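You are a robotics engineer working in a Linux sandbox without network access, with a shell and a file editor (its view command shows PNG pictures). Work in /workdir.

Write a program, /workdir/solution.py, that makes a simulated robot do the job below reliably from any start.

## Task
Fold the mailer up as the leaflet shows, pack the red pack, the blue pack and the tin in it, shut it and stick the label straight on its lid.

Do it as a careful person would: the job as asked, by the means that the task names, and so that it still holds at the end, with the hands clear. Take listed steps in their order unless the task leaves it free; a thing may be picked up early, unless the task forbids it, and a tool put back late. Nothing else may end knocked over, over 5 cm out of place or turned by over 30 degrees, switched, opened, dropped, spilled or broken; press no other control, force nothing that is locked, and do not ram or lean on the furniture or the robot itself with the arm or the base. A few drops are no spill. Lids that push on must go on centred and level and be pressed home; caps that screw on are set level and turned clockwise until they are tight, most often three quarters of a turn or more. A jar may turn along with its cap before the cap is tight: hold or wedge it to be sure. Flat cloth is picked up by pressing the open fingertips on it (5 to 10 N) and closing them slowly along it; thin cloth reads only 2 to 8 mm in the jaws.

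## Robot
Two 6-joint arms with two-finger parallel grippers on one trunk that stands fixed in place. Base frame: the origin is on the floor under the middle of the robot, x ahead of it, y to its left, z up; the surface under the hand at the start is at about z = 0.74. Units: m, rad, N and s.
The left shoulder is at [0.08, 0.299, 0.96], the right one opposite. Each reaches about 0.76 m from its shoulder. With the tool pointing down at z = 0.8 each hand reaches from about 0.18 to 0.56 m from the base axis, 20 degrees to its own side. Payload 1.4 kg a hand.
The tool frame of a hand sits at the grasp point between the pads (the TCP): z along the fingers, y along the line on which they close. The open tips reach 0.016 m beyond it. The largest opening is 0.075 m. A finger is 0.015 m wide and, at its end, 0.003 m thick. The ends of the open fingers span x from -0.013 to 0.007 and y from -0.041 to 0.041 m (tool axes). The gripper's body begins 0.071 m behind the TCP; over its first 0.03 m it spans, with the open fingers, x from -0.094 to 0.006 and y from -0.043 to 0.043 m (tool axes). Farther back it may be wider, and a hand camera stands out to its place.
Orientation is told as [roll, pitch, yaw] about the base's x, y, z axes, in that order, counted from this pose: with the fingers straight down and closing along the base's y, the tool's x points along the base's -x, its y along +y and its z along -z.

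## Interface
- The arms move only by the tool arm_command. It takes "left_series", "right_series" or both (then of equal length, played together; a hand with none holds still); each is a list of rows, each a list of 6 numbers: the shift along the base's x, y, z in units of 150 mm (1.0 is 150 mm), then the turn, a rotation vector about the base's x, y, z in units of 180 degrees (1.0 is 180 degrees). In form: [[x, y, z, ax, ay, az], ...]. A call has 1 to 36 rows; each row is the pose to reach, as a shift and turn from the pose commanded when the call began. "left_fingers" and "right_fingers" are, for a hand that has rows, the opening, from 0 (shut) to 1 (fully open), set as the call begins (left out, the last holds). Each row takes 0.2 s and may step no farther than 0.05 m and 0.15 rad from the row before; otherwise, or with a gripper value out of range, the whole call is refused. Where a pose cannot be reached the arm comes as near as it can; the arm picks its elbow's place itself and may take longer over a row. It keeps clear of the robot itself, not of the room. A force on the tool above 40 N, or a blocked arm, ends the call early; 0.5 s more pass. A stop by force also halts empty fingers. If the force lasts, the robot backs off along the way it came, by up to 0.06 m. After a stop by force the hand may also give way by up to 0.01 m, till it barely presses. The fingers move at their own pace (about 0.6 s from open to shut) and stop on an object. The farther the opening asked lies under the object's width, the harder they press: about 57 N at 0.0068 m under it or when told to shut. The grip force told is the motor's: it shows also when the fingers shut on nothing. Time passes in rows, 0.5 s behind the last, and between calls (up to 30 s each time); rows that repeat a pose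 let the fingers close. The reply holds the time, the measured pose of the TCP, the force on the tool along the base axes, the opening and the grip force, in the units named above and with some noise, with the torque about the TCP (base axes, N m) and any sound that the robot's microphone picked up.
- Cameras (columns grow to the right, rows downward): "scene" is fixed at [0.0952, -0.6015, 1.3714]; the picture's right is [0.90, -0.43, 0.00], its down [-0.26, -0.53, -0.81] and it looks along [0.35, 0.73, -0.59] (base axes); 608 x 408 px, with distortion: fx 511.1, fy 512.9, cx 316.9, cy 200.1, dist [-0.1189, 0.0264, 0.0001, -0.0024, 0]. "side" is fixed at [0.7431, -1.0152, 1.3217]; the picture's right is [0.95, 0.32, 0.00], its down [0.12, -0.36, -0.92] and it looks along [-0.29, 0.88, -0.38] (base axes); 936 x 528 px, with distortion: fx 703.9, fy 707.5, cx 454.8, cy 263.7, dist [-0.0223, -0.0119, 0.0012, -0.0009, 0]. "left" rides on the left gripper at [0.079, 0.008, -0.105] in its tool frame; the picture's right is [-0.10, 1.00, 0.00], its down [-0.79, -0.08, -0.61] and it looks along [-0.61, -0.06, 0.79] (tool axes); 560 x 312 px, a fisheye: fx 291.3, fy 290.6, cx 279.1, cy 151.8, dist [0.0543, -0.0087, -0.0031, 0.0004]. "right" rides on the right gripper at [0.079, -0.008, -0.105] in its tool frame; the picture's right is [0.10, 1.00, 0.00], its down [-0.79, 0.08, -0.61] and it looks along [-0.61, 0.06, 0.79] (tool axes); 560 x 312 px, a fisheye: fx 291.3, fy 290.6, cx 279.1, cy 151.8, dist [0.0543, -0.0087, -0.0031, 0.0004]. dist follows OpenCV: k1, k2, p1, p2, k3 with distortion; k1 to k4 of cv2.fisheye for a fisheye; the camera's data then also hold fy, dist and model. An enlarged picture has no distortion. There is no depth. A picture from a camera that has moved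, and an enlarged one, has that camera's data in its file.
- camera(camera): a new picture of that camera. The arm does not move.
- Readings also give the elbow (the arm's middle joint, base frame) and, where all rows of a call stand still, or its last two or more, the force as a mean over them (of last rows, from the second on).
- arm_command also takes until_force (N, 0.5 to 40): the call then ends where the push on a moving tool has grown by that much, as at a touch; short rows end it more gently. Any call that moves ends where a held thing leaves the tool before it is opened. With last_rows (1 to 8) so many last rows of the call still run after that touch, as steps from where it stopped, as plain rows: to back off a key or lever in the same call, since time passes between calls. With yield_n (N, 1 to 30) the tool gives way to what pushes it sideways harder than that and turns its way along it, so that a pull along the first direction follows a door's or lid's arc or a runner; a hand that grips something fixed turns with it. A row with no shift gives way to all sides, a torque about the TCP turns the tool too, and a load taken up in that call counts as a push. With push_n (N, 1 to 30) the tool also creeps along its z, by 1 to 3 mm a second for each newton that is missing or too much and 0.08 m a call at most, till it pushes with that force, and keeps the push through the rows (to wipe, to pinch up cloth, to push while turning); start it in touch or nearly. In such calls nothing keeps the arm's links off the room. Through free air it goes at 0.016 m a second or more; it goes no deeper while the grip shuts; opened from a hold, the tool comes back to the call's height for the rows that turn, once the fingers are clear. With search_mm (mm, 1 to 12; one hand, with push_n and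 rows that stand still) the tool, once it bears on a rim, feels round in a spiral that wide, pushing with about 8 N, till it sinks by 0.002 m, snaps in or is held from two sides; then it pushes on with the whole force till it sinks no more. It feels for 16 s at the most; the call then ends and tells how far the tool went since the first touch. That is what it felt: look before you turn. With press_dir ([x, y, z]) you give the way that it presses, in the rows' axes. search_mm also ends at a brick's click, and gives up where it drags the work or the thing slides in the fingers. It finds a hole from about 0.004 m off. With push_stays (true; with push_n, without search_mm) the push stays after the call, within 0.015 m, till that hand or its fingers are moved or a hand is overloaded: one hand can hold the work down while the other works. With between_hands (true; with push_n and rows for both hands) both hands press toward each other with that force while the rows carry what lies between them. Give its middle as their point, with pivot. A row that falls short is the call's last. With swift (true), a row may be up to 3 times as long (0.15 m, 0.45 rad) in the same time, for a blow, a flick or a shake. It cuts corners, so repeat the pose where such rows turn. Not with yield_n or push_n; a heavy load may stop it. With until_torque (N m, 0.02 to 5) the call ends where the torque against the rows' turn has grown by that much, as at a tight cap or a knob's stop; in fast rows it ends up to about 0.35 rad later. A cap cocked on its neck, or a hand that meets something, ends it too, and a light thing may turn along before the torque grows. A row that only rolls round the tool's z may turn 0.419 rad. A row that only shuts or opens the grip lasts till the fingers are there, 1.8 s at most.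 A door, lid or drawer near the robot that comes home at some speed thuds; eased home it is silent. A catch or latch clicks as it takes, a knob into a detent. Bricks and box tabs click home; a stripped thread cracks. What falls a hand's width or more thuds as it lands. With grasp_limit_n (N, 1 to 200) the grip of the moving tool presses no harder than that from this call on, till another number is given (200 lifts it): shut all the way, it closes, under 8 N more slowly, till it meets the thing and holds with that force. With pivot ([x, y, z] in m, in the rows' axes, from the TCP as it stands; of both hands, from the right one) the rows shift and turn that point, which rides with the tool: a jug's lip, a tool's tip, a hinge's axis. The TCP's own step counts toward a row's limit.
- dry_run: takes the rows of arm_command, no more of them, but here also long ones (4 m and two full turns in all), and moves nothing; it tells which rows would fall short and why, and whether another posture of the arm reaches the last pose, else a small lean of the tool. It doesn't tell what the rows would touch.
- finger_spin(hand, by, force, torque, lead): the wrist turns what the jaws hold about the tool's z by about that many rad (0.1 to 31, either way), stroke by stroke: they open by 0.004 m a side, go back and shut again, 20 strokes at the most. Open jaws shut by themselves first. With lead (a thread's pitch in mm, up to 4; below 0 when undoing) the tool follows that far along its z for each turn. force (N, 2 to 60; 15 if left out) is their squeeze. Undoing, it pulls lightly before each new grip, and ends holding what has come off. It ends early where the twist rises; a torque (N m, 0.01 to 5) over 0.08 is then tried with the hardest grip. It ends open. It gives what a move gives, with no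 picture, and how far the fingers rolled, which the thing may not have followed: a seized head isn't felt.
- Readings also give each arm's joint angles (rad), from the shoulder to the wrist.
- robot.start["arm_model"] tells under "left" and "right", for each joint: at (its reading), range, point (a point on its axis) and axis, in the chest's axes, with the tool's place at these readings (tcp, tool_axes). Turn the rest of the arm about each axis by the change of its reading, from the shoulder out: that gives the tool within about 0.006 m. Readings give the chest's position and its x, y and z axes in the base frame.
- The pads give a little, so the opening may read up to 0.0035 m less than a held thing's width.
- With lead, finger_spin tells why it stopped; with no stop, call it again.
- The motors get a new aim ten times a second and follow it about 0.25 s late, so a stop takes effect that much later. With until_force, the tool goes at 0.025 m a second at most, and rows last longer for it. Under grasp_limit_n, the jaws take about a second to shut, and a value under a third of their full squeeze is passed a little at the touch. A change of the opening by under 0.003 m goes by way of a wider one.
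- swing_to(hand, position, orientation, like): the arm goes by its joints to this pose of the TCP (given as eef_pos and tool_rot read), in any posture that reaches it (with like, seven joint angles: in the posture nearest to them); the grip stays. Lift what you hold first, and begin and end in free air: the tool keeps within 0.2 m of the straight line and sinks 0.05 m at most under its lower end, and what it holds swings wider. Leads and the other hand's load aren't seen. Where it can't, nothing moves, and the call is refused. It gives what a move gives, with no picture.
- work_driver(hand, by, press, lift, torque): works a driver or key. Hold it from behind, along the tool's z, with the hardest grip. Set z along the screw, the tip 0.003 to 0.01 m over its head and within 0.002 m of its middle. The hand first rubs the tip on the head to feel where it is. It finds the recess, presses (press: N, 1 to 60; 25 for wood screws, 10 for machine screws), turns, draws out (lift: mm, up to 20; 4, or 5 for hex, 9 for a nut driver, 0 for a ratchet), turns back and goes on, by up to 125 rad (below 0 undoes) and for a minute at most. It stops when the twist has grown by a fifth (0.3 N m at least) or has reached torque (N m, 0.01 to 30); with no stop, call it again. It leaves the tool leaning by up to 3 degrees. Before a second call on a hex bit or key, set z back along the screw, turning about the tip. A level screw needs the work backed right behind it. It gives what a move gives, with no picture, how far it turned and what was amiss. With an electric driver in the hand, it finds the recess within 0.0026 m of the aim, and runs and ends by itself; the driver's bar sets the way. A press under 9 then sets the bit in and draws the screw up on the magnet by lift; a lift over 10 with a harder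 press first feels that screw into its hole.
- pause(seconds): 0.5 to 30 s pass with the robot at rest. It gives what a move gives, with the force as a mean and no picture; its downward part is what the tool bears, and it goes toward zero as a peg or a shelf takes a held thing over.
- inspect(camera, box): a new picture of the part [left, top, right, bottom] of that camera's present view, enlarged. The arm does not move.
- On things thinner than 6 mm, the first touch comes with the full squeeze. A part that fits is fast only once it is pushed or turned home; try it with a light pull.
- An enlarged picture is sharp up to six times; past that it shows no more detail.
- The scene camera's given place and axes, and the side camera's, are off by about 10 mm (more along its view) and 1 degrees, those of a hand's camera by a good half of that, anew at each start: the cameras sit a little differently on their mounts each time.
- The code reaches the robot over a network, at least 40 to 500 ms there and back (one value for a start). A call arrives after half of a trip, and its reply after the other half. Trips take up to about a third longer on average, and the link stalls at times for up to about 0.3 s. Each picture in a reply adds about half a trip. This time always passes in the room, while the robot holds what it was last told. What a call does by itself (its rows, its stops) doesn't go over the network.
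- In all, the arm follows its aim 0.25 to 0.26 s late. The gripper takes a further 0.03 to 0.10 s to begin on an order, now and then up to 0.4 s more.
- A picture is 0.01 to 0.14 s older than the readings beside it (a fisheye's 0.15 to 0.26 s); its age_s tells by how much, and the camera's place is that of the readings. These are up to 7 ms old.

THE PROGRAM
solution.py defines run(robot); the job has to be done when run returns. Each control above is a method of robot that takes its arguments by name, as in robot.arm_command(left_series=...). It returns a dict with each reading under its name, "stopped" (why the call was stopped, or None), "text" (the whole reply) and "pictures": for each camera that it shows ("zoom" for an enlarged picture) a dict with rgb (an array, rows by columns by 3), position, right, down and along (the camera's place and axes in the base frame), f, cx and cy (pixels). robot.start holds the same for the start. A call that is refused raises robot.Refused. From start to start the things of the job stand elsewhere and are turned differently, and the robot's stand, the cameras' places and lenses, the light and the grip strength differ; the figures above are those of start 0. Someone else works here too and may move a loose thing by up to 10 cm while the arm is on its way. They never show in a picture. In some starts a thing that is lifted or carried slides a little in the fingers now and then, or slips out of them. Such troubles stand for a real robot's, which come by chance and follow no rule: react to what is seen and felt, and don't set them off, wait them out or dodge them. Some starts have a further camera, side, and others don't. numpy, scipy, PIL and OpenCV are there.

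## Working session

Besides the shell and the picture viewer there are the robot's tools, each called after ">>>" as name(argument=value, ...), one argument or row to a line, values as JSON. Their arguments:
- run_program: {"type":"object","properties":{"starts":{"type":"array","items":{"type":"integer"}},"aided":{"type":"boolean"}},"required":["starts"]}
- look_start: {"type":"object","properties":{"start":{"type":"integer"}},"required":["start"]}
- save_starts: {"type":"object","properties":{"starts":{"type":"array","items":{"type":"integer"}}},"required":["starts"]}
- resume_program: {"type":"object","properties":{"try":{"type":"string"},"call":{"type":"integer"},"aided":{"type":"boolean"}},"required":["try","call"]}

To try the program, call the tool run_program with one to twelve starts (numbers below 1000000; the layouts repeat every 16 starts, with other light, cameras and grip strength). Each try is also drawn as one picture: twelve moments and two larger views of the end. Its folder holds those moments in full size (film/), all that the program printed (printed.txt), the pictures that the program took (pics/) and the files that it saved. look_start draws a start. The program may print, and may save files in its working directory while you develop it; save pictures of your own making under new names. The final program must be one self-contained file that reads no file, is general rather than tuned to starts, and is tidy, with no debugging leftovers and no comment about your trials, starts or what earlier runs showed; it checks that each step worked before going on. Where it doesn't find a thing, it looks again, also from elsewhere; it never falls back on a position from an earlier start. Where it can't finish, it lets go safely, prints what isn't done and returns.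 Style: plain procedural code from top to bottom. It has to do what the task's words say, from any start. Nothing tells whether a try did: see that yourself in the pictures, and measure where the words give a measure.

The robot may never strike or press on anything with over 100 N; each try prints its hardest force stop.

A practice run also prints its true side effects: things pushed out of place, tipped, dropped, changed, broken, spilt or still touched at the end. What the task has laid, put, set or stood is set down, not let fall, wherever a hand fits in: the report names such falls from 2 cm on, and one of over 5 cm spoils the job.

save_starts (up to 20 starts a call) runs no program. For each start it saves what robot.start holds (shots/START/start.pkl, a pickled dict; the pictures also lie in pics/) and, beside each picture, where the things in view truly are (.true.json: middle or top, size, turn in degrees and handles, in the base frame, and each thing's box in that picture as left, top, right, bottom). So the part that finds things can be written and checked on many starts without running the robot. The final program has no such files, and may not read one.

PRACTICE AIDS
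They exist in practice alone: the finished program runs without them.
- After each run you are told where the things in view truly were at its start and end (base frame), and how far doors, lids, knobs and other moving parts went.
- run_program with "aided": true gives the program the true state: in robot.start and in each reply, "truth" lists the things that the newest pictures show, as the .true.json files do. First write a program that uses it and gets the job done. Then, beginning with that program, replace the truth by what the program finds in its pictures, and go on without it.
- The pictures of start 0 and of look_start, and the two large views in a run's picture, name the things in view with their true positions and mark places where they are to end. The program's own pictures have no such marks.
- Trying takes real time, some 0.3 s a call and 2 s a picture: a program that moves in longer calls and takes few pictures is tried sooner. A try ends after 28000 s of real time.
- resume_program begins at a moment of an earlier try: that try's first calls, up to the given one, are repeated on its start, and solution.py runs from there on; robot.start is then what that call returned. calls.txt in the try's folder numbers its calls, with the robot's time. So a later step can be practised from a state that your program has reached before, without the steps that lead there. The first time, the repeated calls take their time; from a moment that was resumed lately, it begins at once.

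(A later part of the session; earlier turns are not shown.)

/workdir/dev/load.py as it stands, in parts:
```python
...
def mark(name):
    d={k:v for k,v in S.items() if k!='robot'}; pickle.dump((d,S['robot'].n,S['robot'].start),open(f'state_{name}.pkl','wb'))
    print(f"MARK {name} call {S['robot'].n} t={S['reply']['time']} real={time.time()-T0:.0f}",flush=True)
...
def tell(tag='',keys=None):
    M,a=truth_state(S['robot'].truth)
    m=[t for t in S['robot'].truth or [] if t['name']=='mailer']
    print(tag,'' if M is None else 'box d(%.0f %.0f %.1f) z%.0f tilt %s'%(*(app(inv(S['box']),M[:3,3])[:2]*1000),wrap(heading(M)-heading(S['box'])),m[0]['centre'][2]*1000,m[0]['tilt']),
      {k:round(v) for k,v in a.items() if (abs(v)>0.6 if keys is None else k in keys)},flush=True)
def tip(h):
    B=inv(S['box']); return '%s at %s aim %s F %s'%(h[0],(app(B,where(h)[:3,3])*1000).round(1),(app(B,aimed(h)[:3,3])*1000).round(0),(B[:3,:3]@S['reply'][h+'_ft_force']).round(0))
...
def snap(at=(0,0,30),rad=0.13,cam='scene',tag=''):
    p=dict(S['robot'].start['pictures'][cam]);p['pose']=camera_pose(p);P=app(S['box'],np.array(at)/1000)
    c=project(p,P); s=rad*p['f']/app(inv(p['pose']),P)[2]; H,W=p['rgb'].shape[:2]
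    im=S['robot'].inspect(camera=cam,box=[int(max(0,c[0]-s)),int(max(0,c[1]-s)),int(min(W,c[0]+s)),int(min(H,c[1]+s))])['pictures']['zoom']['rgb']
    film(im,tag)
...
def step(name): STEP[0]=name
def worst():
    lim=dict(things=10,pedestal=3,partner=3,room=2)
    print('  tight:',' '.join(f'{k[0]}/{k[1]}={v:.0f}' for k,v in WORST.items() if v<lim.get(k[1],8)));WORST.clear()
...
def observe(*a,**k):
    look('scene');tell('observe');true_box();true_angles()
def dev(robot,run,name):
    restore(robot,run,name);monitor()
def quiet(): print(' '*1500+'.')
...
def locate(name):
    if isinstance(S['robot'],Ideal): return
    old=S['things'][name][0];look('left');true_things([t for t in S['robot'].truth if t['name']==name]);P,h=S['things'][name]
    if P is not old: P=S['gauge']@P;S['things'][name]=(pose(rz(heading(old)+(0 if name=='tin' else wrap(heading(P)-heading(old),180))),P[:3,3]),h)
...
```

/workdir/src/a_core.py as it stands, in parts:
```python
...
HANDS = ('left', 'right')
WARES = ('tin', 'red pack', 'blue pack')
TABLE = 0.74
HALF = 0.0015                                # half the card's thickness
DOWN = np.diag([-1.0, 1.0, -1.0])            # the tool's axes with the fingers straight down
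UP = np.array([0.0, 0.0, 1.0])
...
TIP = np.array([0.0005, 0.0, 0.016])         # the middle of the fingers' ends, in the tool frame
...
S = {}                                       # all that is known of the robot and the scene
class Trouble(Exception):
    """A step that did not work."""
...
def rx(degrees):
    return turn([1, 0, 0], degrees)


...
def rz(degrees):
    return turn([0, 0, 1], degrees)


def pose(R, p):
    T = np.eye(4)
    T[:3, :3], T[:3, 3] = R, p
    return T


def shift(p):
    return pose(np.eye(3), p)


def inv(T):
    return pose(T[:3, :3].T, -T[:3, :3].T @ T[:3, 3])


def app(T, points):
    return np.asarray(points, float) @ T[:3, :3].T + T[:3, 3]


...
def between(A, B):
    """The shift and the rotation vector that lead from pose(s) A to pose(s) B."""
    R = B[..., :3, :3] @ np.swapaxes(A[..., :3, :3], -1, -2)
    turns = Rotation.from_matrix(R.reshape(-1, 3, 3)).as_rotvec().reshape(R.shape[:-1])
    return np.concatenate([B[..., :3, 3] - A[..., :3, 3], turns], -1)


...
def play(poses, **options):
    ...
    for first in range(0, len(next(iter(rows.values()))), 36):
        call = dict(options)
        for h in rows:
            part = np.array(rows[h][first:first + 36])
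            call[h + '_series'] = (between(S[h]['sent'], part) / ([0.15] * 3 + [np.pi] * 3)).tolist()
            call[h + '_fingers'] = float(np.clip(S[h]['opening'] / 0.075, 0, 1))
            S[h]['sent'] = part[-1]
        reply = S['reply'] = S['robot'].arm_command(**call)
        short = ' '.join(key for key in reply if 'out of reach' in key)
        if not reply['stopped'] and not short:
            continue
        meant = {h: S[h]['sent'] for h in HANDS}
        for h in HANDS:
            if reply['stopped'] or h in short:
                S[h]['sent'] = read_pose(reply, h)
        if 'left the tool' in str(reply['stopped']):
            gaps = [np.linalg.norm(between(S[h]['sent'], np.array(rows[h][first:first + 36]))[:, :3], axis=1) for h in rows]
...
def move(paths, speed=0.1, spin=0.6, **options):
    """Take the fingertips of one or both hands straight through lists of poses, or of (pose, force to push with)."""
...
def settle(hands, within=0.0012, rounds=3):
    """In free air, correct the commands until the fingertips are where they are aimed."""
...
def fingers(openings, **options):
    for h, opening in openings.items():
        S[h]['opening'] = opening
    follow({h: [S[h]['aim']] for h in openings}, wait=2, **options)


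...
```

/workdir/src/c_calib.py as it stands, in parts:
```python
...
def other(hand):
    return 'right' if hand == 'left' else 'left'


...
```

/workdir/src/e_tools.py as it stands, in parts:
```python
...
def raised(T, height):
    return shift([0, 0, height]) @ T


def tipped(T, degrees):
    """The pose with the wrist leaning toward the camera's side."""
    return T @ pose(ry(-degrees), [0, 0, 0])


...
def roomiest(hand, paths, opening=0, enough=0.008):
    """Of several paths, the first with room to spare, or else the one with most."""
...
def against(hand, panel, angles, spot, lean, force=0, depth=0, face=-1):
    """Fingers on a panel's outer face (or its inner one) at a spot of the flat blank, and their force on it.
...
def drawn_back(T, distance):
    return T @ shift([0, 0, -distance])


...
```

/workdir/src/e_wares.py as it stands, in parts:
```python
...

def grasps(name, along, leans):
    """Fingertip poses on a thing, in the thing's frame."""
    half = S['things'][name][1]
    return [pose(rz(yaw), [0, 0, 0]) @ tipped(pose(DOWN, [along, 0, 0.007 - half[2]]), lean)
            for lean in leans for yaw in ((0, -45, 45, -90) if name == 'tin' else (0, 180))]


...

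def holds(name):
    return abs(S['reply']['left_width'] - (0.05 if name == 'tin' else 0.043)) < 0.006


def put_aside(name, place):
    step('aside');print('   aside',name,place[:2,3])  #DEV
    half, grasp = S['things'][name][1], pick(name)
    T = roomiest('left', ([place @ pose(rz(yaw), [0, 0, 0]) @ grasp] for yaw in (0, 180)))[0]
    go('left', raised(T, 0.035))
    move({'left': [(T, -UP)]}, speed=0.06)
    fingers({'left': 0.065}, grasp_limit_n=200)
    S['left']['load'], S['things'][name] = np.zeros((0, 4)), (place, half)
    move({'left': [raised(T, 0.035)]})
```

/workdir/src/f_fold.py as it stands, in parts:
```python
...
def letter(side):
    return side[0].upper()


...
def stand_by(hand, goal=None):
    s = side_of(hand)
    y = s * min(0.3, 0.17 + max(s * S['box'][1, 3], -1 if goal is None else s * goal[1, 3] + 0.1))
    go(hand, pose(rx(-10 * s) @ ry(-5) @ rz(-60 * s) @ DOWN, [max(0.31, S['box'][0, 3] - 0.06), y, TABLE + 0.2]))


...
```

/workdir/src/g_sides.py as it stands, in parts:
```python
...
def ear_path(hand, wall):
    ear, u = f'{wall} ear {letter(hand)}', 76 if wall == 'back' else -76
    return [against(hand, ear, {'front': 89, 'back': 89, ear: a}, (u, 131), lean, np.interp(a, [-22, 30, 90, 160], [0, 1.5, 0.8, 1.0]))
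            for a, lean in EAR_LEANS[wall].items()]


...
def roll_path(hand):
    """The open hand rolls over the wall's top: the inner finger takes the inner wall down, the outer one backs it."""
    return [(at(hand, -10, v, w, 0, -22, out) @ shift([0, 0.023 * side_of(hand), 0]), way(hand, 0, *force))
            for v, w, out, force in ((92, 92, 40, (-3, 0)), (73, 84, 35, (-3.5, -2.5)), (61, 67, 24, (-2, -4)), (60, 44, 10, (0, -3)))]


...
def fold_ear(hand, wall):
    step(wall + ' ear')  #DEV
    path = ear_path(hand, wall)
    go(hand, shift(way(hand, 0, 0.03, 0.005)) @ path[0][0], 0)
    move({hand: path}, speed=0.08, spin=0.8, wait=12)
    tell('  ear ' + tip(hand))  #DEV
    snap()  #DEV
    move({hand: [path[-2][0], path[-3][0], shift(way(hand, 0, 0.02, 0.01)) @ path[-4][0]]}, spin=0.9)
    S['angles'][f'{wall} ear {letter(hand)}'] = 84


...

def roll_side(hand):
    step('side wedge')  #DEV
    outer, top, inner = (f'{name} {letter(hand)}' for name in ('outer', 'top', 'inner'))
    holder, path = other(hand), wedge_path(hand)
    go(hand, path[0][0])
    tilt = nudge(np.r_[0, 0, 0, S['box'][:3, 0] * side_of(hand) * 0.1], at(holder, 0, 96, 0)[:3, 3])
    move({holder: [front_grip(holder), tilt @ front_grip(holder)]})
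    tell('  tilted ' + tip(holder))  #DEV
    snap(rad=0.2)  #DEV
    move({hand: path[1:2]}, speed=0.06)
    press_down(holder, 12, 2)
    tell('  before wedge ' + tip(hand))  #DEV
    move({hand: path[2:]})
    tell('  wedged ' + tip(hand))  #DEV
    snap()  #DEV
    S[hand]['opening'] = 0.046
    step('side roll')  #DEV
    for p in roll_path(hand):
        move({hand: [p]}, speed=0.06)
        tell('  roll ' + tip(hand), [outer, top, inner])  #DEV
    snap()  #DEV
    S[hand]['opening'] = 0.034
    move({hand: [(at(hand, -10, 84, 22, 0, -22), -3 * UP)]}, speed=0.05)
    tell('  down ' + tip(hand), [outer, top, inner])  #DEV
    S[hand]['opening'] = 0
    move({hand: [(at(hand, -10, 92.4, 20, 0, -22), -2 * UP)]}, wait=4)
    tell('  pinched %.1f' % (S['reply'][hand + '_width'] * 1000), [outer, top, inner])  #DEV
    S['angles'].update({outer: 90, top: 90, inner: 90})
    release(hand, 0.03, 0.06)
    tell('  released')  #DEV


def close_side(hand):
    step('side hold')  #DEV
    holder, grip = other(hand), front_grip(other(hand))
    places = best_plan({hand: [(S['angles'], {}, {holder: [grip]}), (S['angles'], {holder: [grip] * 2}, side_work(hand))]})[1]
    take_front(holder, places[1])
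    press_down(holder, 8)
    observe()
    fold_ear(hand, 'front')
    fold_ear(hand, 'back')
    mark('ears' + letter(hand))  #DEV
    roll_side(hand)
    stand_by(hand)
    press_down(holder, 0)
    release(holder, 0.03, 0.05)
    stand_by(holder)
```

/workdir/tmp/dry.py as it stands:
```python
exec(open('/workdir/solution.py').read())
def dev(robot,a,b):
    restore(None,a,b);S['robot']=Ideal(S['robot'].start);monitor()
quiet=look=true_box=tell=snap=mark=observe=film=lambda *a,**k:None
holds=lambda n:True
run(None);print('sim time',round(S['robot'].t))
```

>>> resume_program(
  try="053_start12",
  call=142,
  aided=true,
)

```text
start 12: the program ran to its end; ended at 400 s after 27 calls; force stops 0; side effects: mailer front is still touched; mailer left side is still touched; mailer left inner is still touched; picture: runs/054_start12/film.png
truly, at the start (base frame, m): mailer middle [0.352, 0.043, 0.741], turned -74.0 degrees; red pack middle [0.355, 0.411, 0.751], turned -101.0 degrees; mailer inside top [0.356, 0.044, 0.743], turned -74.0 degrees; blue pack middle [0.44, 0.308, 0.751], turned 23.0 degrees; tin middle [0.558, 0.309, 0.75], turned 139.0 degrees; label middle [0.511, -0.24, 0.815], turned -55.0 degrees; mailer right front ear middle [0.304, -0.093, 0.741], turned to -0.0 degrees (shut 90.0, open 0.0); mailer front wall middle [0.27, 0.02, 0.741], turned to 0.0 degrees (shut 90.0, open 0.0); mailer right outer wall middle [0.387, -0.077, 0.741], turned to -0.0 degrees (shut 90.0, open 0.0); mailer right wall top middle [0.396, -0.108, 0.741], turned to 0.0 degrees (shut 90.0, open 0.0); mailer right inner wall middle [0.404, -0.139, 0.741], turned to 0.0 degrees (shut 90.0, open 0.0); mailer left inner wall middle [0.3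, 0.225, 0.741], turned to 0.0 degrees (shut 90.0, open 0.0); mailer left wall top middle [0.309, 0.194, 0.741], turned to 0.0 degrees (shut 90.0, open 0.0); mailer left front ear middle [0.239, 0.133, 0.741], turned to -0.0 degrees (shut 90.0, open 0.0); mailer left outer wall middle [0.318, 0.163, 0.741], turned to -0.0 degrees (shut 90.0, open 0.0); mailer right back ear middle [0.465, -0.046, 0.741], turned to 0.0 degrees (shut 90.0, open 0.0)
truly, at the end (base frame, m): mailer middle [0.373, 0.025, 0.741], turned -89.0 degrees; red pack middle [0.355, 0.411, 0.751], turned -101.0 degrees; mailer inside top [0.377, 0.025, 0.743], turned -89.0 degrees; blue pack middle [0.446, 0.364, 0.751], turned 26.0 degrees; tin middle [0.558, 0.309, 0.75], turned 139.0 degrees; label middle [0.511, -0.24, 0.815], turned -55.0 degrees; mailer left inner wall middle [0.372, 0.115, 0.773], turned to 111.3 degrees (shut 90.0, open 0.0); mailer left outer wall middle [0.372, 0.121, 0.771], turned to 90.0 degrees (shut 90.0, open 0.0); mailer left front ear middle [0.341, 0.118, 0.769], turned to 89.6 degrees (shut 90.0, open 0.0); mailer left wall top middle [0.372, 0.118, 0.801], turned to 68.7 degrees (shut 90.0, open 0.0); mailer left back ear middle [0.406, 0.118, 0.771], turned to 89.6 degrees (shut 90.0, open 0.0); mailer front wall middle [0.317, 0.025, 0.77], turned to 90.4 degrees (shut 90.0, open 0.0); mailer right front ear middle [0.318, -0.093, 0.769], turned to -2.0 degrees (shut 90.0, open 0.0); mailer right outer wall middle [0.375, -0.1, 0.742], turned to 0.8 degrees (shut 90.0, open 0.0); mailer left lid wing middle [0.435, 0.132, 0.855], turned to 1.5 degrees (shut 90.0, open 0.0); mailer back wall middle [0.432, 0.026, 0.771], turned to 85.8 degrees (shut 90.0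, open 0.0)
truly, parts that move: mailer right front ear turns from 90 (shut) to 0 (open) degrees: -0 at the start, -15.3 to 6.3 on the way, -2 at the end; mailer front wall turns from 90 (shut) to 0 (open) degrees: 0 at the start, 0 to 142.9 on the way, 90.4 at the end; mailer right outer wall turns from 90 (shut) to 0 (open) degrees: -0 at the start, -0 to 2.6 on the way, 0.8 at the end; mailer right wall top turns from 90 (shut) to 0 (open) degrees: 0 at the start, 0 to 2 on the way, 1.2 at the end; mailer right inner wall turns from 90 (shut) to 0 (open) degrees: 0 at the start, 0 to 0.4 on the way, 0.4 at the end; mailer left inner wall turns from 90 (shut) to 0 (open) degrees: 0 at the start, -0.2 to 111.3 on the way, 111.3 at the end; mailer left wall top turns from 90 (shut) to 0 (open) degrees: 0 at the start, -1 to 98.7 on the way, 68.7 at the end; mailer left front ear turns from 90 (shut) to 0 (open) degrees: -0 at the start, -15.2 to 159 on the way, 89.6 at the end
58.] F [-1.  2.  3.] box d(-2 5 0.9) z741 tilt 0 {'front': 90, 'back': 86, 'outer L': 90, 'top L': 74, 'inner L': 12}
MARK half call 163 t=391.0 real=349
  roll l at [-11.1  80.6  39.7] aim [-10.  83.  40.] F [-2.  0.  2.] box d(-2 5 0.9) z741 tilt 0 {'front': 90, 'back': 86, 'outer L': 90, 'top L': 99, 'inner L': 17}
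  down l at [-9.  82.6 21.6] aim [-10.  84.  22.] F [-1.  2.  3.] box d(-2 5 0.9) z741 tilt 0 {'front': 90, 'back': 86, 'outer L': 90, 'top L': 99, 'inner L': 48}
  pinched 20.9l at [-7.8 88.  21.6] aim [-10.  87.  20.] F [1. 1. 8.] box d(-2 5 0.9) z741 tilt 0 {'front': 90, 'back': 86, 'outer L': 90, 'top L': 86, 'inner L': 77}
  pinched 12.8l at [-7.8 92.1 21.5] aim [-10.  91.  20.] F [1. 0. 4.] box d(-2 5 0.9) z741 tilt 0 {'front': 90, 'back': 86, 'outer L': 90, 'top L': 70, 'inner L': 105}
  pinched 8.9l at [-7.4 94.9 21.5] aim [-10.  93.  20.] F [ 1. -1.  2.] box d(-2 5 0.9) z741 tilt 0 {'front': 90, 'back': 86, 'outer L': 90, 'top L': 69, 'inner L': 111}
  tight: 
                                                                                                                                                                                                                                                                                                                                                                                                                                                                                                                                                                                                                                                                                                                                                                                                                                                                                                                                                                                                                                                                                                                                                                                                                                                                                                                                                                                                                                                                                                                                                            .
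```

```bash
cd /workdir; ./log
```

```text
wedged box d(-4 -2 0.2) {front:90 outer L:68 top L:16 inner L:6 back:75}
observe box d(-4 -2 0.2) z742 {front:90 back:75 feL:88 outer L:32 top L:9 inner L:1 feR:-2 beR:-3 outer R:1 top R:1}
pushed l at [51.7 117.4 121.3] aim [51 118 124] F [2 0 -0] box d(-2 4 0.6) z743 tilt 2 {front:92 back:92 outer L:32 top L:9 inner L:1}
t 353.9 box d(-2 4 1.0) z742 {front:90 back:86 inner L:1}
t 355.3 box d(-2 4 1.0) z742 {front:90 back:86 inner L:1}
t 357.2 box d(-2 4 1.0) z742 {front:90 back:86 inner L:1}
t 361.2 box d(-2 4 1.0) z742 {front:90 back:86 inner L:1}
t 368.0 box d(-2 5 1.0) z742 {front:90 back:86 inner L:1}
t 379.0 box d(-2 5 1.0) z742 {front:90 back:86 inner L:1}
t 386.9 box d(-2 5 0.9) z742 {front:90 outer L:73 top L:12 inner L:3 back:86}
 roll l at [-11.8 98.7 83.9] aim [-10 110 77] F [-2 2 3] box d(-2 5 0.9) {front:90 outer L:90 top L:19 inner L:8 back:86}
 roll l at [-12.8 84.2 72 ] aim [-10 92 71] F [-2 2 2] box d(-2 5 0.9) {front:90 outer L:90 top L:41 inner L:13 back:86}
 roll l at [-12.3 78.6 56.1] aim [-10 82 58] F [-1 2 3] box d(-2 5 0.9) {front:90 back:86 outer L:90 top L:74 inner L:12}
MARK half call 163 t=391.0 real=349
 roll l at [-11.1 80.6 39.7] aim [-10 83 40] F [-2 0 2] box d(-2 5 0.9) {front:90 back:86 outer L:90 top L:99 inner L:17}
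 down l at [-9 82.6 21.6] aim [-10 84 22] F [-1 2 3] box d(-2 5 0.9) {front:90 back:86 outer L:90 top L:99 inner L:48}
 pinched 20.9l at [-7.8 88 21.6] aim [-10 87 20] F [1 1 8] box d(-2 5 0.9) {front:90 back:86 outer L:90 top L:86 inner L:77}
 pinched 12.8l at [-7.8 92.1 21.5] aim [-10 91 20] F [1 0 4] box d(-2 5 0.9) {front:90 back:86 outer L:90 top L:70 inner L:105}
 pinched 8.9l at [-7.4 94.9 21.5] aim [-10 93 20] F [1 -1 2] box d(-2 5 0.9) {front:90 back:86 outer L:90 top L:69 inner L:111}
 tight:
02:28
```

```bash
cd /workdir; python3 - <<'E'
s=open('src/g_sides.py').read()
s=s.replace('''def roll_side(hand):
''','''def right_back(hand):
    """Nudge the back wall upright, so that its ears lie low."""
    step('nudge')  #DEV
    path = [against(hand, 'wing ' + letter(hand), {'back': a}, (180, 116), (-25, 0, 45))[0] for a in (64, 96, 78)]
    aside = shift(way(hand, 0, 0.035, 0))
    go(hand, aside @ path[0])
    move({hand: path[:2]}, wait=2)
    move({hand: [path[2], aside @ path[2]]})
    S['angles']['back'] = 86


def roll_side(hand):
''')
a=s.index("    S[hand]['opening'] = 0.046");b=s.index("    S['angles'].update({outer: 90")
s=s[:a]+'''    S[hand]['opening'] = 0.046
    step('side roll')  #DEV
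    move({hand: roll_path(hand)}, speed=0.06)
    tell('  roll ' + tip(hand), ['back', outer, top, inner])  #DEV
    S[hand]['opening'] = 0.034
    move({hand: [(at(hand, -10, 84, 22, 0, -22), -3 * UP)]}, speed=0.05)
    tell('  down ' + tip(hand), [outer, top, inner])  #DEV
    for opening, w in ((0.019, 20), (0.009, 14), (0.0125, 14)):
        S[hand]['opening'] = opening
        move({hand: [(at(hand, -10, 97 - 500 * opening, w, 0, -22), -2 * UP)]}, speed=0.02, wait=2)
        tell('  pinched %.1f ' % (S['reply'][hand + '_width'] * 1000) + tip(hand), [outer, top, inner])  #DEV
'''+s[b:]
s=s.replace("    snap(rad=0.2)  #DEV\n","").replace("    snap()  #DEV\n","")
s=s.replace("    roll_side(hand)\n    stand_by(hand)","    finish_side(hand)\n\n\ndef finish_side(hand):\n    holder = other(hand)\n    right_back(hand)\n    roll_side(hand)\n    stand_by(hand)")
open('src/g_sides.py','w').write(s)
E
cat > solution.py <<'E'
exec(open('/workdir/dev/load.py').read())
def run(robot):
    dev(robot,'053_start12','earsL')
    try:
        finish_side('left');observe();snap();mark('left')
        if S['angles']['outer L']<85: return quiet()
        close_side('right');observe();snap();mark('right')
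    except Trouble as e: print('TROUBLE',STEP,e);snap()
    worst();quiet()
E
time python3 tmp/dry.py
```

```text
   plan side hold right 17 [0.38 0.03 0.39] [0.38 0.12 0.  ]
  tight: back ear r/partner=1
sim time 116
real	0m6.774s
user	0m6.524s
sys	0m0.273s
```

>>> resume_program(
  try="053_start12",
  call=142,
  aided=true,
)

```text
start 12: the program ran to its end; ended at 465 s after 59 calls; force stops 0; side effects: none; picture: runs/055_start12/film.png
truly, at the start (base frame, m): mailer middle [0.352, 0.043, 0.741], turned -74.0 degrees; red pack middle [0.355, 0.411, 0.751], turned -101.0 degrees; mailer inside top [0.356, 0.044, 0.743], turned -74.0 degrees; blue pack middle [0.44, 0.308, 0.751], turned 23.0 degrees; tin middle [0.558, 0.309, 0.75], turned 139.0 degrees; label middle [0.511, -0.24, 0.815], turned -55.0 degrees; mailer right front ear middle [0.304, -0.093, 0.741], turned to -0.0 degrees (shut 90.0, open 0.0); mailer front wall middle [0.27, 0.02, 0.741], turned to 0.0 degrees (shut 90.0, open 0.0); mailer right outer wall middle [0.387, -0.077, 0.741], turned to -0.0 degrees (shut 90.0, open 0.0); mailer right wall top middle [0.396, -0.108, 0.741], turned to 0.0 degrees (shut 90.0, open 0.0); mailer right inner wall middle [0.404, -0.139, 0.741], turned to 0.0 degrees (shut 90.0, open 0.0); mailer left inner wall middle [0.3, 0.225, 0.741], turned to 0.0 degrees (shut 90.0, open 0.0); mailer left wall top middle [0.309, 0.194, 0.741], turned to 0.0 degrees (shut 90.0, open 0.0); mailer left front ear middle [0.239, 0.133, 0.741], turned to -0.0 degrees (shut 90.0, open 0.0); mailer left outer wall middle [0.318, 0.163, 0.741], turned to -0.0 degrees (shut 90.0, open 0.0); mailer right back ear middle [0.465, -0.046, 0.741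], turned to 0.0 degrees (shut 90.0, open 0.0)
truly, at the end (base frame, m): mailer middle [0.374, 0.134, 0.742], turned -89.0 degrees; red pack middle [0.355, 0.411, 0.751], turned -101.0 degrees; mailer inside top [0.378, 0.134, 0.743], turned -89.0 degrees; blue pack middle [0.446, 0.364, 0.751], turned 26.0 degrees; tin middle [0.558, 0.309, 0.75], turned 139.0 degrees; label middle [0.511, -0.24, 0.815], turned -55.0 degrees; mailer left lid wing middle [0.426, 0.241, 0.855], turned to 1.3 degrees (shut 90.0, open 0.0); mailer right lid wing middle [0.431, 0.029, 0.855], turned to 1.4 degrees (shut 90.0, open 0.0); mailer left wall top middle [0.372, 0.226, 0.8], turned to 80.4 degrees (shut 90.0, open 0.0); mailer right front ear middle [0.345, 0.035, 0.769], turned to 77.7 degrees (shut 90.0, open 0.0); mailer left front ear middle [0.341, 0.225, 0.769], turned to 89.5 degrees (shut 90.0, open 0.0); mailer right inner wall middle [0.379, -0.052, 0.756], turned to -0.9 degrees (shut 90.0, open 0.0); mailer tuck flap middle [0.428, 0.135, 0.935], turned to -0.0 degrees (shut 90.0, open 0.0); mailer left outer wall middle [0.372, 0.23, 0.771], turned to 89.6 degrees (shut 90.0, open 0.0); mailer left inner wall middle [0.372, 0.222, 0.772], turned to 98.8 degrees (shut 90.0, open 0.0); mailer right wall top middle [0.378, -0.023, 0.743], turned to 25.5 degrees (shut 90.0, open 0.0)
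truly, parts that move: mailer right front ear turns from 90 (shut) to 0 (open) degrees: -0 at the start, -2 to 161.4 on the way, 77.7 at the end; mailer front wall turns from 90 (shut) to 0 (open) degrees: 0 at the start, 0 to 91.3 on the way, 91 at the end; mailer right outer wall turns from 90 (shut) to 0 (open) degrees: -0 at the start, -0 to 5 on the way, 0 at the end; mailer right wall top turns from 90 (shut) to 0 (open) degrees: 0 at the start, 0 to 25.6 on the way, 25.5 at the end; mailer right inner wall turns from 90 (shut) to 0 (open) degrees: 0 at the start, -0.9 to 5.1 on the way, -0.9 at the end; mailer left inner wall turns from 90 (shut) to 0 (open) degrees: 0 at the start, 0 to 101.6 on the way, 98.8 at the end; mailer left wall top turns from 90 (shut) to 0 (open) degrees: 0 at the start, 0 to 98 on the way, 80.4 at the end; mailer left front ear turns from 90 (shut) to 0 (open) degrees: -0 at the start, -0 to 90 on the way, 89.5 at the end
.  22.] F [-1. -2.  1.] box d(-7 9 1.2) z741 tilt 0 {'outer R': 0, 'top R': 26, 'inner R': -1}
  pinched 18.6 r at [-17.  -94.4   7.6] aim [-10. -88.  20.] F [ 1.  1. -1.] box d(-7 9 1.2) z741 tilt 0 {'outer R': 0, 'top R': 26, 'inner R': -1}
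  pinched 9.2 r at [-16.3 -97.    5.7] aim [-10. -93.  14.] F [ 2.  2. -1.] box d(-7 9 1.2) z741 tilt 0 {'outer R': 0, 'top R': 26, 'inner R': -1}
  pinched 12.2 r at [-19.3 -96.6   5. ] aim [-10. -91.  14.] F [-1. -2.  0.] box d(-7 9 1.2) z741 tilt 0 {'outer R': 0, 'top R': 26, 'inner R': -1}
  released box d(-7 9 1.2) z741 tilt 0 {'front': 91, 'front ear L': 90, 'back ear L': 90, 'outer L': 90, 'top L': 80, 'inner L': 99, 'front ear R': 78, 'back ear R': 91, 'wing R': 1, 'back': 91}
observe box d(-0 5 0.6) z742 tilt 0 {'front ear L': 90, 'outer L': 90, 'top L': 80, 'inner L': 99, 'wing L': 1, 'front ear R': 78, 'top R': 26, 'inner R': -1, 'wing R': 1, 'back': 91, 'front': 91}
MARK right call 201 t=463.4 real=271
  tight: back ear r/partner=-5
                                                                                                                                                                                                                                                                                                                                                                                                                                                                                                                                                                                                                                                                                                                                                                                                                                                                                                                                                                                                                                                                                                                                                                                                                                                                                                                                                                                                                                                                                                                                                            .
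```

```bash
cd /workdir; ./log
```

```text
 tilted r at [-55.8 -48.8 33.7] aim [-57 -47 32] F [1 1 2] box d(-3 2 1.0) z753 tilt 5 {front:90 back:85 feL:80 top L:1 inner L:1 feR:-2 beR:-2 outer R:2 top R:2}
 before wedge l at [-9.6 204.2 4.5] aim [-10 200 8] F [0 2 2] box d(-2 -2 0.2) z742 {front:90 back:85 feL:80 outer L:8 top L:4 inner L:4 feR:-2 beR:-2 outer R:1 top R:1}
 wedged l at [-14.3 115.7 93.9] aim [-10 120 93] F [-0 2 -1] box d(-2 -1 0.5) {front:90 feL:88 beL:90 outer L:70 top L:14 inner L:6 wing L:1 feR:-2 outer R:1 top R:1 back:85}
 roll l at [-14 79.3 39.8] aim [-10 83 40] F [-3 2 4] box d(-2 -1 0.5) {back:85 outer L:90 top L:96 inner L:23}
 down l at [-9.8 78.2 22.4] aim [-10 84 22] F [-2 2 2] box d(-2 -1 0.5) {outer L:90 top L:98 inner L:52}
 pinched 19.9 l at [-8.4 84.5 21.8] aim [-10 87 20] F [-1 1 9] box d(-2 -1 0.5) {outer L:90 top L:86 inner L:78}
 [call 154] {stopped:stopped in row 4 (left hand):the held thing left the tool; the commanded pose is now the measured one stopped in row 4 (left hand):the held thing left the tool; the commanded pose is now the measured one}
 [call 155] {heard:click click}
 pinched 9.3 l at [-10 90.6 15.9] aim [-10 92 14] F [-1 -2 5] box d(-1 -0 0.5) {outer L:90 top L:80 inner L:100}
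 pinched 12.3 l at [-13.1 90.1 13.5] aim [-10 91 14] F [-1 1 1] box d(-1 -0 0.5) {outer L:90 top L:80 inner L:99}
 released box d(-1 -0 0.5) {front:90 feL:90 beL:90 outer L:90 top L:80 inner L:99 wing L:1 feR:-2 outer R:1 top R:1 back:85}
observe box d(-1 1 0.6) {feL:90 outer L:90 top L:80 inner L:99 wing L:1 feR:-2 top R:1 back:87 front:90}
MARK left call 165 t=374.7 real=95
 plan side hold right 17 [0.38 0.02 0.39] [0.38 0.12 0 ]
 carried l at [-59.9 45.7 29 ] aim [-56 44 27] F [0 -1 -1] box d(-8 6 1.0) z743 tilt 1 {front:90 back:86 lid:1 feL:90 beL:90 outer L:90 top L:80 inner L:99 wing L:1 feR:-2}
observe box d(-9 7 1.0) z742 {front:91 back:86 lid:1 feL:90 beL:90 outer L:90 top L:80 inner L:99 wing L:1 feR:-2}
 ear r at [-38.3 -61.1 15.7] aim [-37 -59 20] F [1 -1 2] box d(-2 3 0.8) z742 {front:91 feL:90 beL:90 outer L:90 top L:80 inner L:99 feR:161 beR:-2 outer R:1 top R:1 back:85}
 ear r at [38.2 -63.3 16.9] aim [39 -58 20] F [-2 -2 -0] box d(-3 3 0.5) {front:91 back:86 feL:90 beL:90 outer L:90 top L:80 inner L:99 feR:91 beR:158 outer R:1}
MARK earsR call 179 t=421.8 real=189
 tilted l at [-60.2 48.8 32.6] aim [-56 47 32] F [0 -0 -1] box d(-8 7 1.2) z751 tilt 5 {front:91 back:90 feL:90 beL:90 outer L:90 top L:80 inner L:99 outer R:1 top R:1}
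 before wedge r at [-11.5 -204.2 4.7] aim [-10 -200 8] F [-1 -2 0] box d(-7 10 1.4) {front:91 feL:90 beL:90 outer L:90 top L:80 inner L:99 feR:72 outer R:5 top R:6 inner R:5 back:91}
 wedged r at [-14.1 -112.4 99.9] aim [-10 -120 93] F [-2 -1 1] box d(-7 10 1.4) {front:91 feL:90 beL:90 outer L:90 top L:80 inner L:99 feR:73 beR:91 wing R:1 back:91}
 roll r at [-19.2 -92.7 26.7] aim [-10 -83 40] F [-1 -1 -0] box d(-7 9 1.2) {outer R:0 top R:26 inner R:-1 back:91}
 down r at [-20.4 -93.2 9.2] aim [-10 -84 22] F [-1 -2 1] box d(-7 9 1.2) {outer R:0 top R:26 inner R:-1}
 pinched 18.6 r at [-17 -94.4 7.6] aim [-10 -88 20] F [1 1 -1] box d(-7 9 1.2) {outer R:0 top R:26 inner R:-1}
 pinched 9.2 r at [-16.3 -97 5.7] aim [-10 -93 14] F [2 2 -1] box d(-7 9 1.2) {outer R:0 top R:26 inner R:-1}
 pinched 12.2 r at [-19.3 -96.6 5 ] aim [-10 -91 14] F [-1 -2 0] box d(-7 9 1.2) {outer R:0 top R:26 inner R:-1}
 released box d(-7 9 1.2) {front:91 feL:90 beL:90 outer L:90 top L:80 inner L:99 feR:78 beR:91 wing R:1 back:91}
observe box d(-0 5 0.6) z742 {feL:90 outer L:90 top L:80 inner L:99 wing L:1 feR:78 top R:26 inner R:-1 wing R:1 back:91 front:91}
MARK right call 201 t=463.4 real=271
 tight:ber/partner=-5
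02:34
```

```bash
cd /workdir; python3 - <<'E'
s=open('src/g_sides.py').read()
s=s.replace("(u, 131), lean","(u, 127), lean")
s=s.replace("    move({hand: [path[-2][0], path[-3][0], shift(way(hand, 0, 0.02, 0.01)) @ path[-4][0]]}, spin=0.9)\n","    move({hand: [path[-2][0], raised(path[-3][0], 0.015), raised(path[-3][0], 0.055)]}, spin=0.9)\n")
s=s.replace("letter(hand)}'] = 84","letter(hand)}'] = 92").replace("[0, 1.5, 0.8, 1.0]","[0, 1.6, 0.9, 1.3]")
s=s.replace("    fold_ear(hand, 'front')\n    fold_ear(hand, 'back')\n","    fold_ear(hand, 'back')\n    fold_ear(hand, 'front')\n")
open('src/g_sides.py','w').write(s)
s=open('src/a_core.py').read()
s=s.replace("        short = ' '.join","        S['sounds'].append(reply.get('heard') or '')\n        short = ' '.join")
open('src/a_core.py','w').write(s)
s=open('src/e_wares.py').read()
a=s.index('def grasps');b=s.index('def holds')
s=s[:a]+'''def grasp_on(name, lean, along=0):
    """A fingertip pose in a ware's frame."""
    return tipped(pose(DOWN, [along * (name != 'tin'), 0, 0.007 - SIZES[name][2] / 2]), lean)


def pick(name, styles):
    """Pick a ware up with the left hand in one of the styles (lean, shift from its middle), and return the grasp."""
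    for _ in range(6):
        place = S['things'][name][0]
        turns = [pose(rz(yaw), [0, 0, 0]) for yaw in ((0, -30, 30, -60, 60, -90) if name == 'tin' else (0, 180))]
        options = [(spin, grasp_on(name, *style)) for style in styles for spin in turns]
        T = roomiest('left', [[place @ spin @ grasp] for spin, grasp in options], 0.075)[0]
        spin, grasp = min(options, key=lambda option: np.abs(place @ option[0] @ option[1] - T).max())
        go('left', drawn_back(T, 0.05), 0.075)
        locate(name)
        change = between(place, S['things'][name][0])
        if np.linalg.norm(change[:3]) > 0.02 or abs(change[5]) > 0.4:
            continue
        T = S['things'][name][0] @ spin @ grasp
        move({'left': [raised(T, 0.025), T]}, speed=0.07)
        settle(['left'], 0.002, 1)
        fingers({'left': 0}, grasp_limit_n=30)
        move({'left': [raised(T, 0.04)]})
        if holds(name):
            S['left']['load'] = np.c_[app(shift(TIP) @ inv(grasp), [[x, 0, 0.01] for x in (-0.022, 0.022)]), [0.025] * 2]
            del S['things'][name]
            return grasp
        fingers({'left': 0.075}, grasp_limit_n=200)
    raise Trouble(f'the {name} could not be picked up')


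'''+s[b:]
s=s.replace("pick(name)\n","pick(name, [(lean, 0) for lean in (25, 35, 10, 42, -5)])\n")
open('src/e_wares.py','w').write(s)
s=open('src/a_core.py').read()
s=s.replace("WARES = ('tin', 'red pack', 'blue pack')\n","SIZES = {'tin': (0.05, 0.05, 0.021), 'red pack': (0.082, 0.043, 0.023), 'blue pack': (0.082, 0.043, 0.023)}\nWARES = tuple(SIZES)\n")
open('src/a_core.py','w').write(s)
open('src/h_pack.py','w').write('''# ---------------------------------------------------------------- packing

BERTHS = {'tin': (15, 0), 'red pack': (8, -52), 'blue pack': (8, 52)}


def berth(name):
    """A ware's pose as it is set down; the packs tip a little, so that the fingers clear the side walls."""
    u, v = BERTHS[name]
    return S['box'] @ pose(rx(4 * np.sign(v)), [u / 1000, v / 1000, HALF * (1 + abs(np.sign(v))) + SIZES[name][2] / 2])


def pack_work():
    return {'left': [berth(name) @ grasp_on(name, 42) for name in WARES]}


def pack(name):
    step('pack')  #DEV
    grasp = pick(name, [(35, -0.006), (42, -0.004)] + [(25, -0.016)] * (name != 'tin'))
    T = berth(name) @ grasp
    go('left', raised(T, 0.075))
    move({'left': [raised(T, 0.035)]})
    settle(['left'])
    move({'left': [(T, -UP)]}, speed=0.05)
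    tell('  set down %.1f ' % (1000 * S['reply']['left_width']) + tip('left'), [])  #DEV
    fingers({'left': SIZES[name][1] + 0.004}, grasp_limit_n=200)
    S['left']['load'] = np.zeros((0, 4))
    move({'left': [T, shift(way('left', -0.015, -0.006 * np.sign(BERTHS[name][1]), 0.07)) @ T]})
''')
E
cat > solution.py <<'E'
exec(open('/workdir/dev/load.py').read())
def run(robot):
    dev(robot,'053_start12','earsL')
    try:
        finish_side('left');observe();snap();mark('left')
        if S['angles']['outer L']<85: return quiet()
        close_side('right');observe();snap();mark('right')
        if S['angles']['top R']<70: return quiet()
        for n in WARES: pack(n);snap()
        stand_by('left');observe();snap();mark('packed')
    except Trouble as e: print('TROUBLE',STEP,e);snap()
    worst();quiet()
E
time python3 tmp/dry.py
```

```text
   plan side hold right 17 [0.38 0.03 0.39] [0.38 0.12 0.  ]
TROUBLE ['pack'] the left hand cannot reach [0.56 0.34 0.78]
  tight: 
sim time 114
real	0m6.983s
user	0m6.509s
sys	0m0.355s
```

>>> resume_program(
  try="053_start12",
  call=142,
  aided=true,
)

```text
start 12: the program ran to its end; ended at 465 s after 60 calls; force stops 0; side effects: none; picture: runs/056_start12/film.png
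truly, at the start (base frame, m): mailer middle [0.352, 0.043, 0.741], turned -74.0 degrees; red pack middle [0.355, 0.411, 0.751], turned -101.0 degrees; mailer inside top [0.356, 0.044, 0.743], turned -74.0 degrees; blue pack middle [0.44, 0.308, 0.751], turned 23.0 degrees; tin middle [0.558, 0.309, 0.75], turned 139.0 degrees; label middle [0.511, -0.24, 0.815], turned -55.0 degrees; mailer right front ear middle [0.304, -0.093, 0.741], turned to -0.0 degrees (shut 90.0, open 0.0); mailer front wall middle [0.27, 0.02, 0.741], turned to 0.0 degrees (shut 90.0, open 0.0); mailer right outer wall middle [0.387, -0.077, 0.741], turned to -0.0 degrees (shut 90.0, open 0.0); mailer right wall top middle [0.396, -0.108, 0.741], turned to 0.0 degrees (shut 90.0, open 0.0); mailer right inner wall middle [0.404, -0.139, 0.741], turned to 0.0 degrees (shut 90.0, open 0.0); mailer left inner wall middle [0.3, 0.225, 0.741], turned to 0.0 degrees (shut 90.0, open 0.0); mailer left wall top middle [0.309, 0.194, 0.741], turned to 0.0 degrees (shut 90.0, open 0.0); mailer left front ear middle [0.239, 0.133, 0.741], turned to -0.0 degrees (shut 90.0, open 0.0); mailer left outer wall middle [0.318, 0.163, 0.741], turned to -0.0 degrees (shut 90.0, open 0.0); mailer right back ear middle [0.465, -0.046, 0.741], turned to 0.0 degrees (shut 90.0, open 0.0)
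truly, at the end (base frame, m): mailer middle [0.388, 0.132, 0.741], turned -95.0 degrees; red pack middle [0.355, 0.411, 0.751], turned -101.0 degrees; mailer inside top [0.392, 0.131, 0.743], turned -95.0 degrees; blue pack middle [0.446, 0.364, 0.751], turned 26.0 degrees; tin middle [0.558, 0.309, 0.75], turned 139.0 degrees; label middle [0.511, -0.24, 0.815], turned -55.0 degrees; mailer right lid wing middle [0.433, 0.022, 0.855], turned to 0.0 degrees (shut 90.0, open 0.0); mailer left lid wing middle [0.451, 0.232, 0.855], turned to 1.3 degrees (shut 90.0, open 0.0); mailer right wall top middle [0.38, 0.039, 0.8], turned to 80.4 degrees (shut 90.0, open 0.0); mailer left inner wall middle [0.396, 0.234, 0.799], turned to 64.3 degrees (shut 90.0, open 0.0); mailer left wall top middle [0.399, 0.262, 0.79], turned to 52.6 degrees (shut 90.0, open 0.0); mailer left front ear middle [0.362, 0.228, 0.771], turned to 87.1 degrees (shut 90.0, open 0.0); mailer right front ear middle [0.347, 0.042, 0.771], turned to 89.5 degrees (shut 90.0, open 0.0); mailer right outer wall middle [0.38, 0.036, 0.771], turned to 89.6 degrees (shut 90.0, open 0.0); mailer tuck flap middle [0.441, 0.127, 0.935], turned to -0.0 degrees (shut 90.0, open 0.0); mailer right inner wall middle [0.38, 0.043, 0.772], turned to 98.8 degrees (shut 90.0, open 0.0)
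truly, parts that move: mailer right front ear turns from 90 (shut) to 0 (open) degrees: -0 at the start, -2 to 161.4 on the way, 89.5 at the end; mailer front wall turns from 90 (shut) to 0 (open) degrees: 0 at the start, 0 to 91 on the way, 86.1 at the end; mailer right outer wall turns from 90 (shut) to 0 (open) degrees: -0 at the start, -0 to 89.9 on the way, 89.6 at the end; mailer right wall top turns from 90 (shut) to 0 (open) degrees: 0 at the start, 0 to 98.4 on the way, 80.4 at the end; mailer right inner wall turns from 90 (shut) to 0 (open) degrees: 0 at the start, 0 to 108.2 on the way, 98.8 at the end; mailer left inner wall turns from 90 (shut) to 0 (open) degrees: 0 at the start, 0 to 109.7 on the way, 64.3 at the end; mailer left wall top turns from 90 (shut) to 0 (open) degrees: 0 at the start, 0 to 98.2 on the way, 52.6 at the end; mailer left front ear turns from 90 (shut) to 0 (open) degrees: -0 at the start, -0 to 90.1 on the way, 87.1 at the end
hed 19.5 r at [ -9.5 -87.9  19.5] aim [-10. -88.  20.] F [ 0. -0.  1.] box d(-3 4 0.6) z741 tilt 0 {'outer R': 89, 'top R': 82, 'inner R': 84}
  pinched 9.2 r at [ -8.5 -91.6  19.6] aim [-10. -93.  14.] F [0. 2. 4.] box d(-3 4 0.6) z741 tilt 0 {'outer R': 90, 'top R': 72, 'inner R': 108}
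  pinched 12.3 r at [-13.3 -92.7  11.5] aim [-10. -91.  14.] F [-1. -2.  0.] box d(-3 4 0.6) z741 tilt 0 {'outer R': 90, 'top R': 80, 'inner R': 99}
  released box d(-3 4 0.6) z741 tilt 0 {'front': 90, 'front ear L': 89, 'outer L': 84, 'top L': 57, 'inner L': 77, 'front ear R': 90, 'back ear R': 90, 'outer R': 90, 'top R': 80, 'inner R': 99, 'back': 91}
   [call 197] {'heard': 'click, click'}
observe box d(10 6 -4.4) z741 tilt 0 {'front ear L': 87, 'top L': 53, 'inner L': 64, 'wing L': 1, 'front ear R': 90, 'outer R': 90, 'top R': 80, 'inner R': 99, 'back': 91, 'front': 86}
MARK right call 201 t=463.2 real=320
TROUBLE ['pack'] the left hand cannot reach [0.56 0.34 0.78]
  tight: back ear r/partner=2
                                                                                                                                                                                                                                                                                                                                                                                                                                                                                                                                                                                                                                                                                                                                                                                                                                                                                                                                                                                                                                                                                                                                                                                                                                                                                                                                                                                                                                                                                                                                                            .
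```

```bash
cd /workdir; ./log | sed 's/feL:90 beL:90 outer L:90 top L:8. inner L:9.//; s/{stopped.*left the tool.*/LEFT/'
```

```text
 tilted r at [-56.7 -49 32.8] aim [-57 -47 32] F [1 0 1] box d(-4 2 1.0) z752 tilt 5 {front:90 back:85 feL:80 top L:1 inner L:1 feR:-2 beR:-2 outer R:2 top R:2}
 before wedge l at [-9.1 204.3 5 ] aim [-10 200 8] F [1 1 1] box d(-2 -2 0.5) z742 {front:91 back:85 feL:80 outer L:8 top L:5 inner L:4 feR:-2 beR:-2 outer R:1 top R:1}
 wedged l at [-13.8 115.9 93.4] aim [-10 120 93] F [-0 0 0] box d(-2 -1 0.2) {front:90 feL:88 beL:90 outer L:69 top L:15 inner L:6 wing L:1 feR:-2 outer R:1 top R:1 back:85}
 roll l at [-13.9 78.7 40.4] aim [-10 83 40] F [-2 1 5] box d(-2 -1 0.2) {back:85 outer L:90 top L:96 inner L:22}
 down l at [-10.2 77.4 21.9] aim [-10 84 22] F [-2 2 3] box d(-2 -1 0.2) {outer L:90 top L:98 inner L:48}
 [call 153] LEFT
 pinched 19.0 l at [-13.9 90.4 14.8] aim [-10 87 20] F [0 1 1] box d(-2 -1 0.2) z742 {outer L:90 top L:69 inner L:109}
 pinched 9.2 l at [-12.8 90.8 11.1] aim [-10 92 14] F [-0 0 4] box d(-2 -0 0.5) {outer L:90 top L:70 inner L:110}
 pinched 12.2 l at [-14.4 89.6 8.8] aim [-10 91 14] F [-1 1 1] box d(-2 -0 0.5) z742 {outer L:90 top L:69 inner L:109}
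 released box d(-2 -0 0.5) z742 {front:90 feL:90 beL:90 outer L:90 top L:69 inner L:109 wing L:1 feR:-2 outer R:1 top R:1 back:86}
observe box d(-2 1 0.6) {feL:90 outer L:90 top L:70 inner L:109 wing L:1 feR:-2 top R:1 back:87 front:91}
MARK left call 165 t=374.4 real=111
 plan side hold right 17 [0.38 0.02 0.39] [0.38 0.12 0 ]
 carried l at [-56.7 42.5 26.5] aim [-56 44 27] F [0 1 -1] box d(-4 2 1.0) z742 tilt 1 {front:90 back:85 lid:1 feL:90 beL:90 outer L:90 top L:70 inner L:108 wing L:1 feR:-2}
observe box d(-5 4 0.0) {front:90 back:85 lid:1 feL:90 beL:90 outer L:90 top L:70 inner L:108 wing L:1 feR:-2}
 ear r at [40.9 -67.7 15.7] aim [40 -62 20] F [-1 -3 1] box d(-4 3 0.9) z742 {front:90 back:83 feL:90 outer L:90 top L:70 inner L:107 feR:-2 beR:158 outer R:1 top R:1}
 ear r at [-40.2 -63.8 15.9] aim [-39 -63 20] F [1 -0 0] box d(-3 3 1.2) {front:90 feL:90 beL:90 outer L:90 top L:70 inner L:106 feR:161 beR:90 outer R:1 top R:1 back:83}
MARK earsR call 178 t=418.0 real=204
 tilted l at [-57 46.2 31 ] aim [-56 47 32] F [0 -1 -0] box d(-4 4 0.9) z751 tilt 5 {front:90 back:91 feL:89 beL:89 outer L:84 top L:57 inner L:77 outer R:1 top R:1}
 before wedge r at [-10 -204.9 2.9] aim [-10 -200 8] F [-1 -4 1] box d(-4 6 0.6) {front:90 back:91 feL:89 beL:89 outer L:84 top L:57 inner L:77 outer R:8 top R:5 inner R:4}
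 wedged r at [-13.2 -114.7 93.7] aim [-10 -120 93] F [-1 -2 1] box d(-4 6 0.6) {front:90 feL:89 outer L:84 top L:57 inner L:77 feR:91 outer R:75 top R:7 inner R:6 wing R:1 back:92}
 roll r at [-13.3 -79.6 39.7] aim [-10 -83 40] F [-1 -2 3] box d(-4 6 0.6) {outer R:89 top R:98 inner R:20 back:91}
 down r at [-10.2 -79.4 19.3] aim [-10 -84 22] F [1 2 2] box d(-4 5 0.6) {outer R:89 top R:98 inner R:51}
 [call 189] LEFT
 pinched 19.5 r at [-9.5 -87.9 19.5] aim [-10 -88 20] F [0 -0 1] box d(-3 4 0.6) {outer R:89 top R:82 inner R:84}
 pinched 9.2 r at [-8.5 -91.6 19.6] aim [-10 -93 14] F [0 2 4] box d(-3 4 0.6) {outer R:90 top R:72 inner R:108}
 pinched 12.3 r at [-13.3 -92.7 11.5] aim [-10 -91 14] F [-1 -2 0] box d(-3 4 0.6) {outer R:90 top R:80 inner R:99}
 released box d(-3 4 0.6) {front:90 feL:89 outer L:84 top L:57 inner L:77 feR:90 beR:90 outer R:90 top R:80 inner R:99 back:91}
 [call 197] {heard:click click}
observe box d(10 6 -4.4) {feL:87 top L:53 inner L:64 wing L:1 feR:90 outer R:90 top R:80 inner R:99 back:91 front:86}
MARK right call 201 t=463.2 real=320
TROUBLE [pack] the left hand cannot reach [0.56 0.34 0.78]
 tight:ber/partner=2
02:43
```

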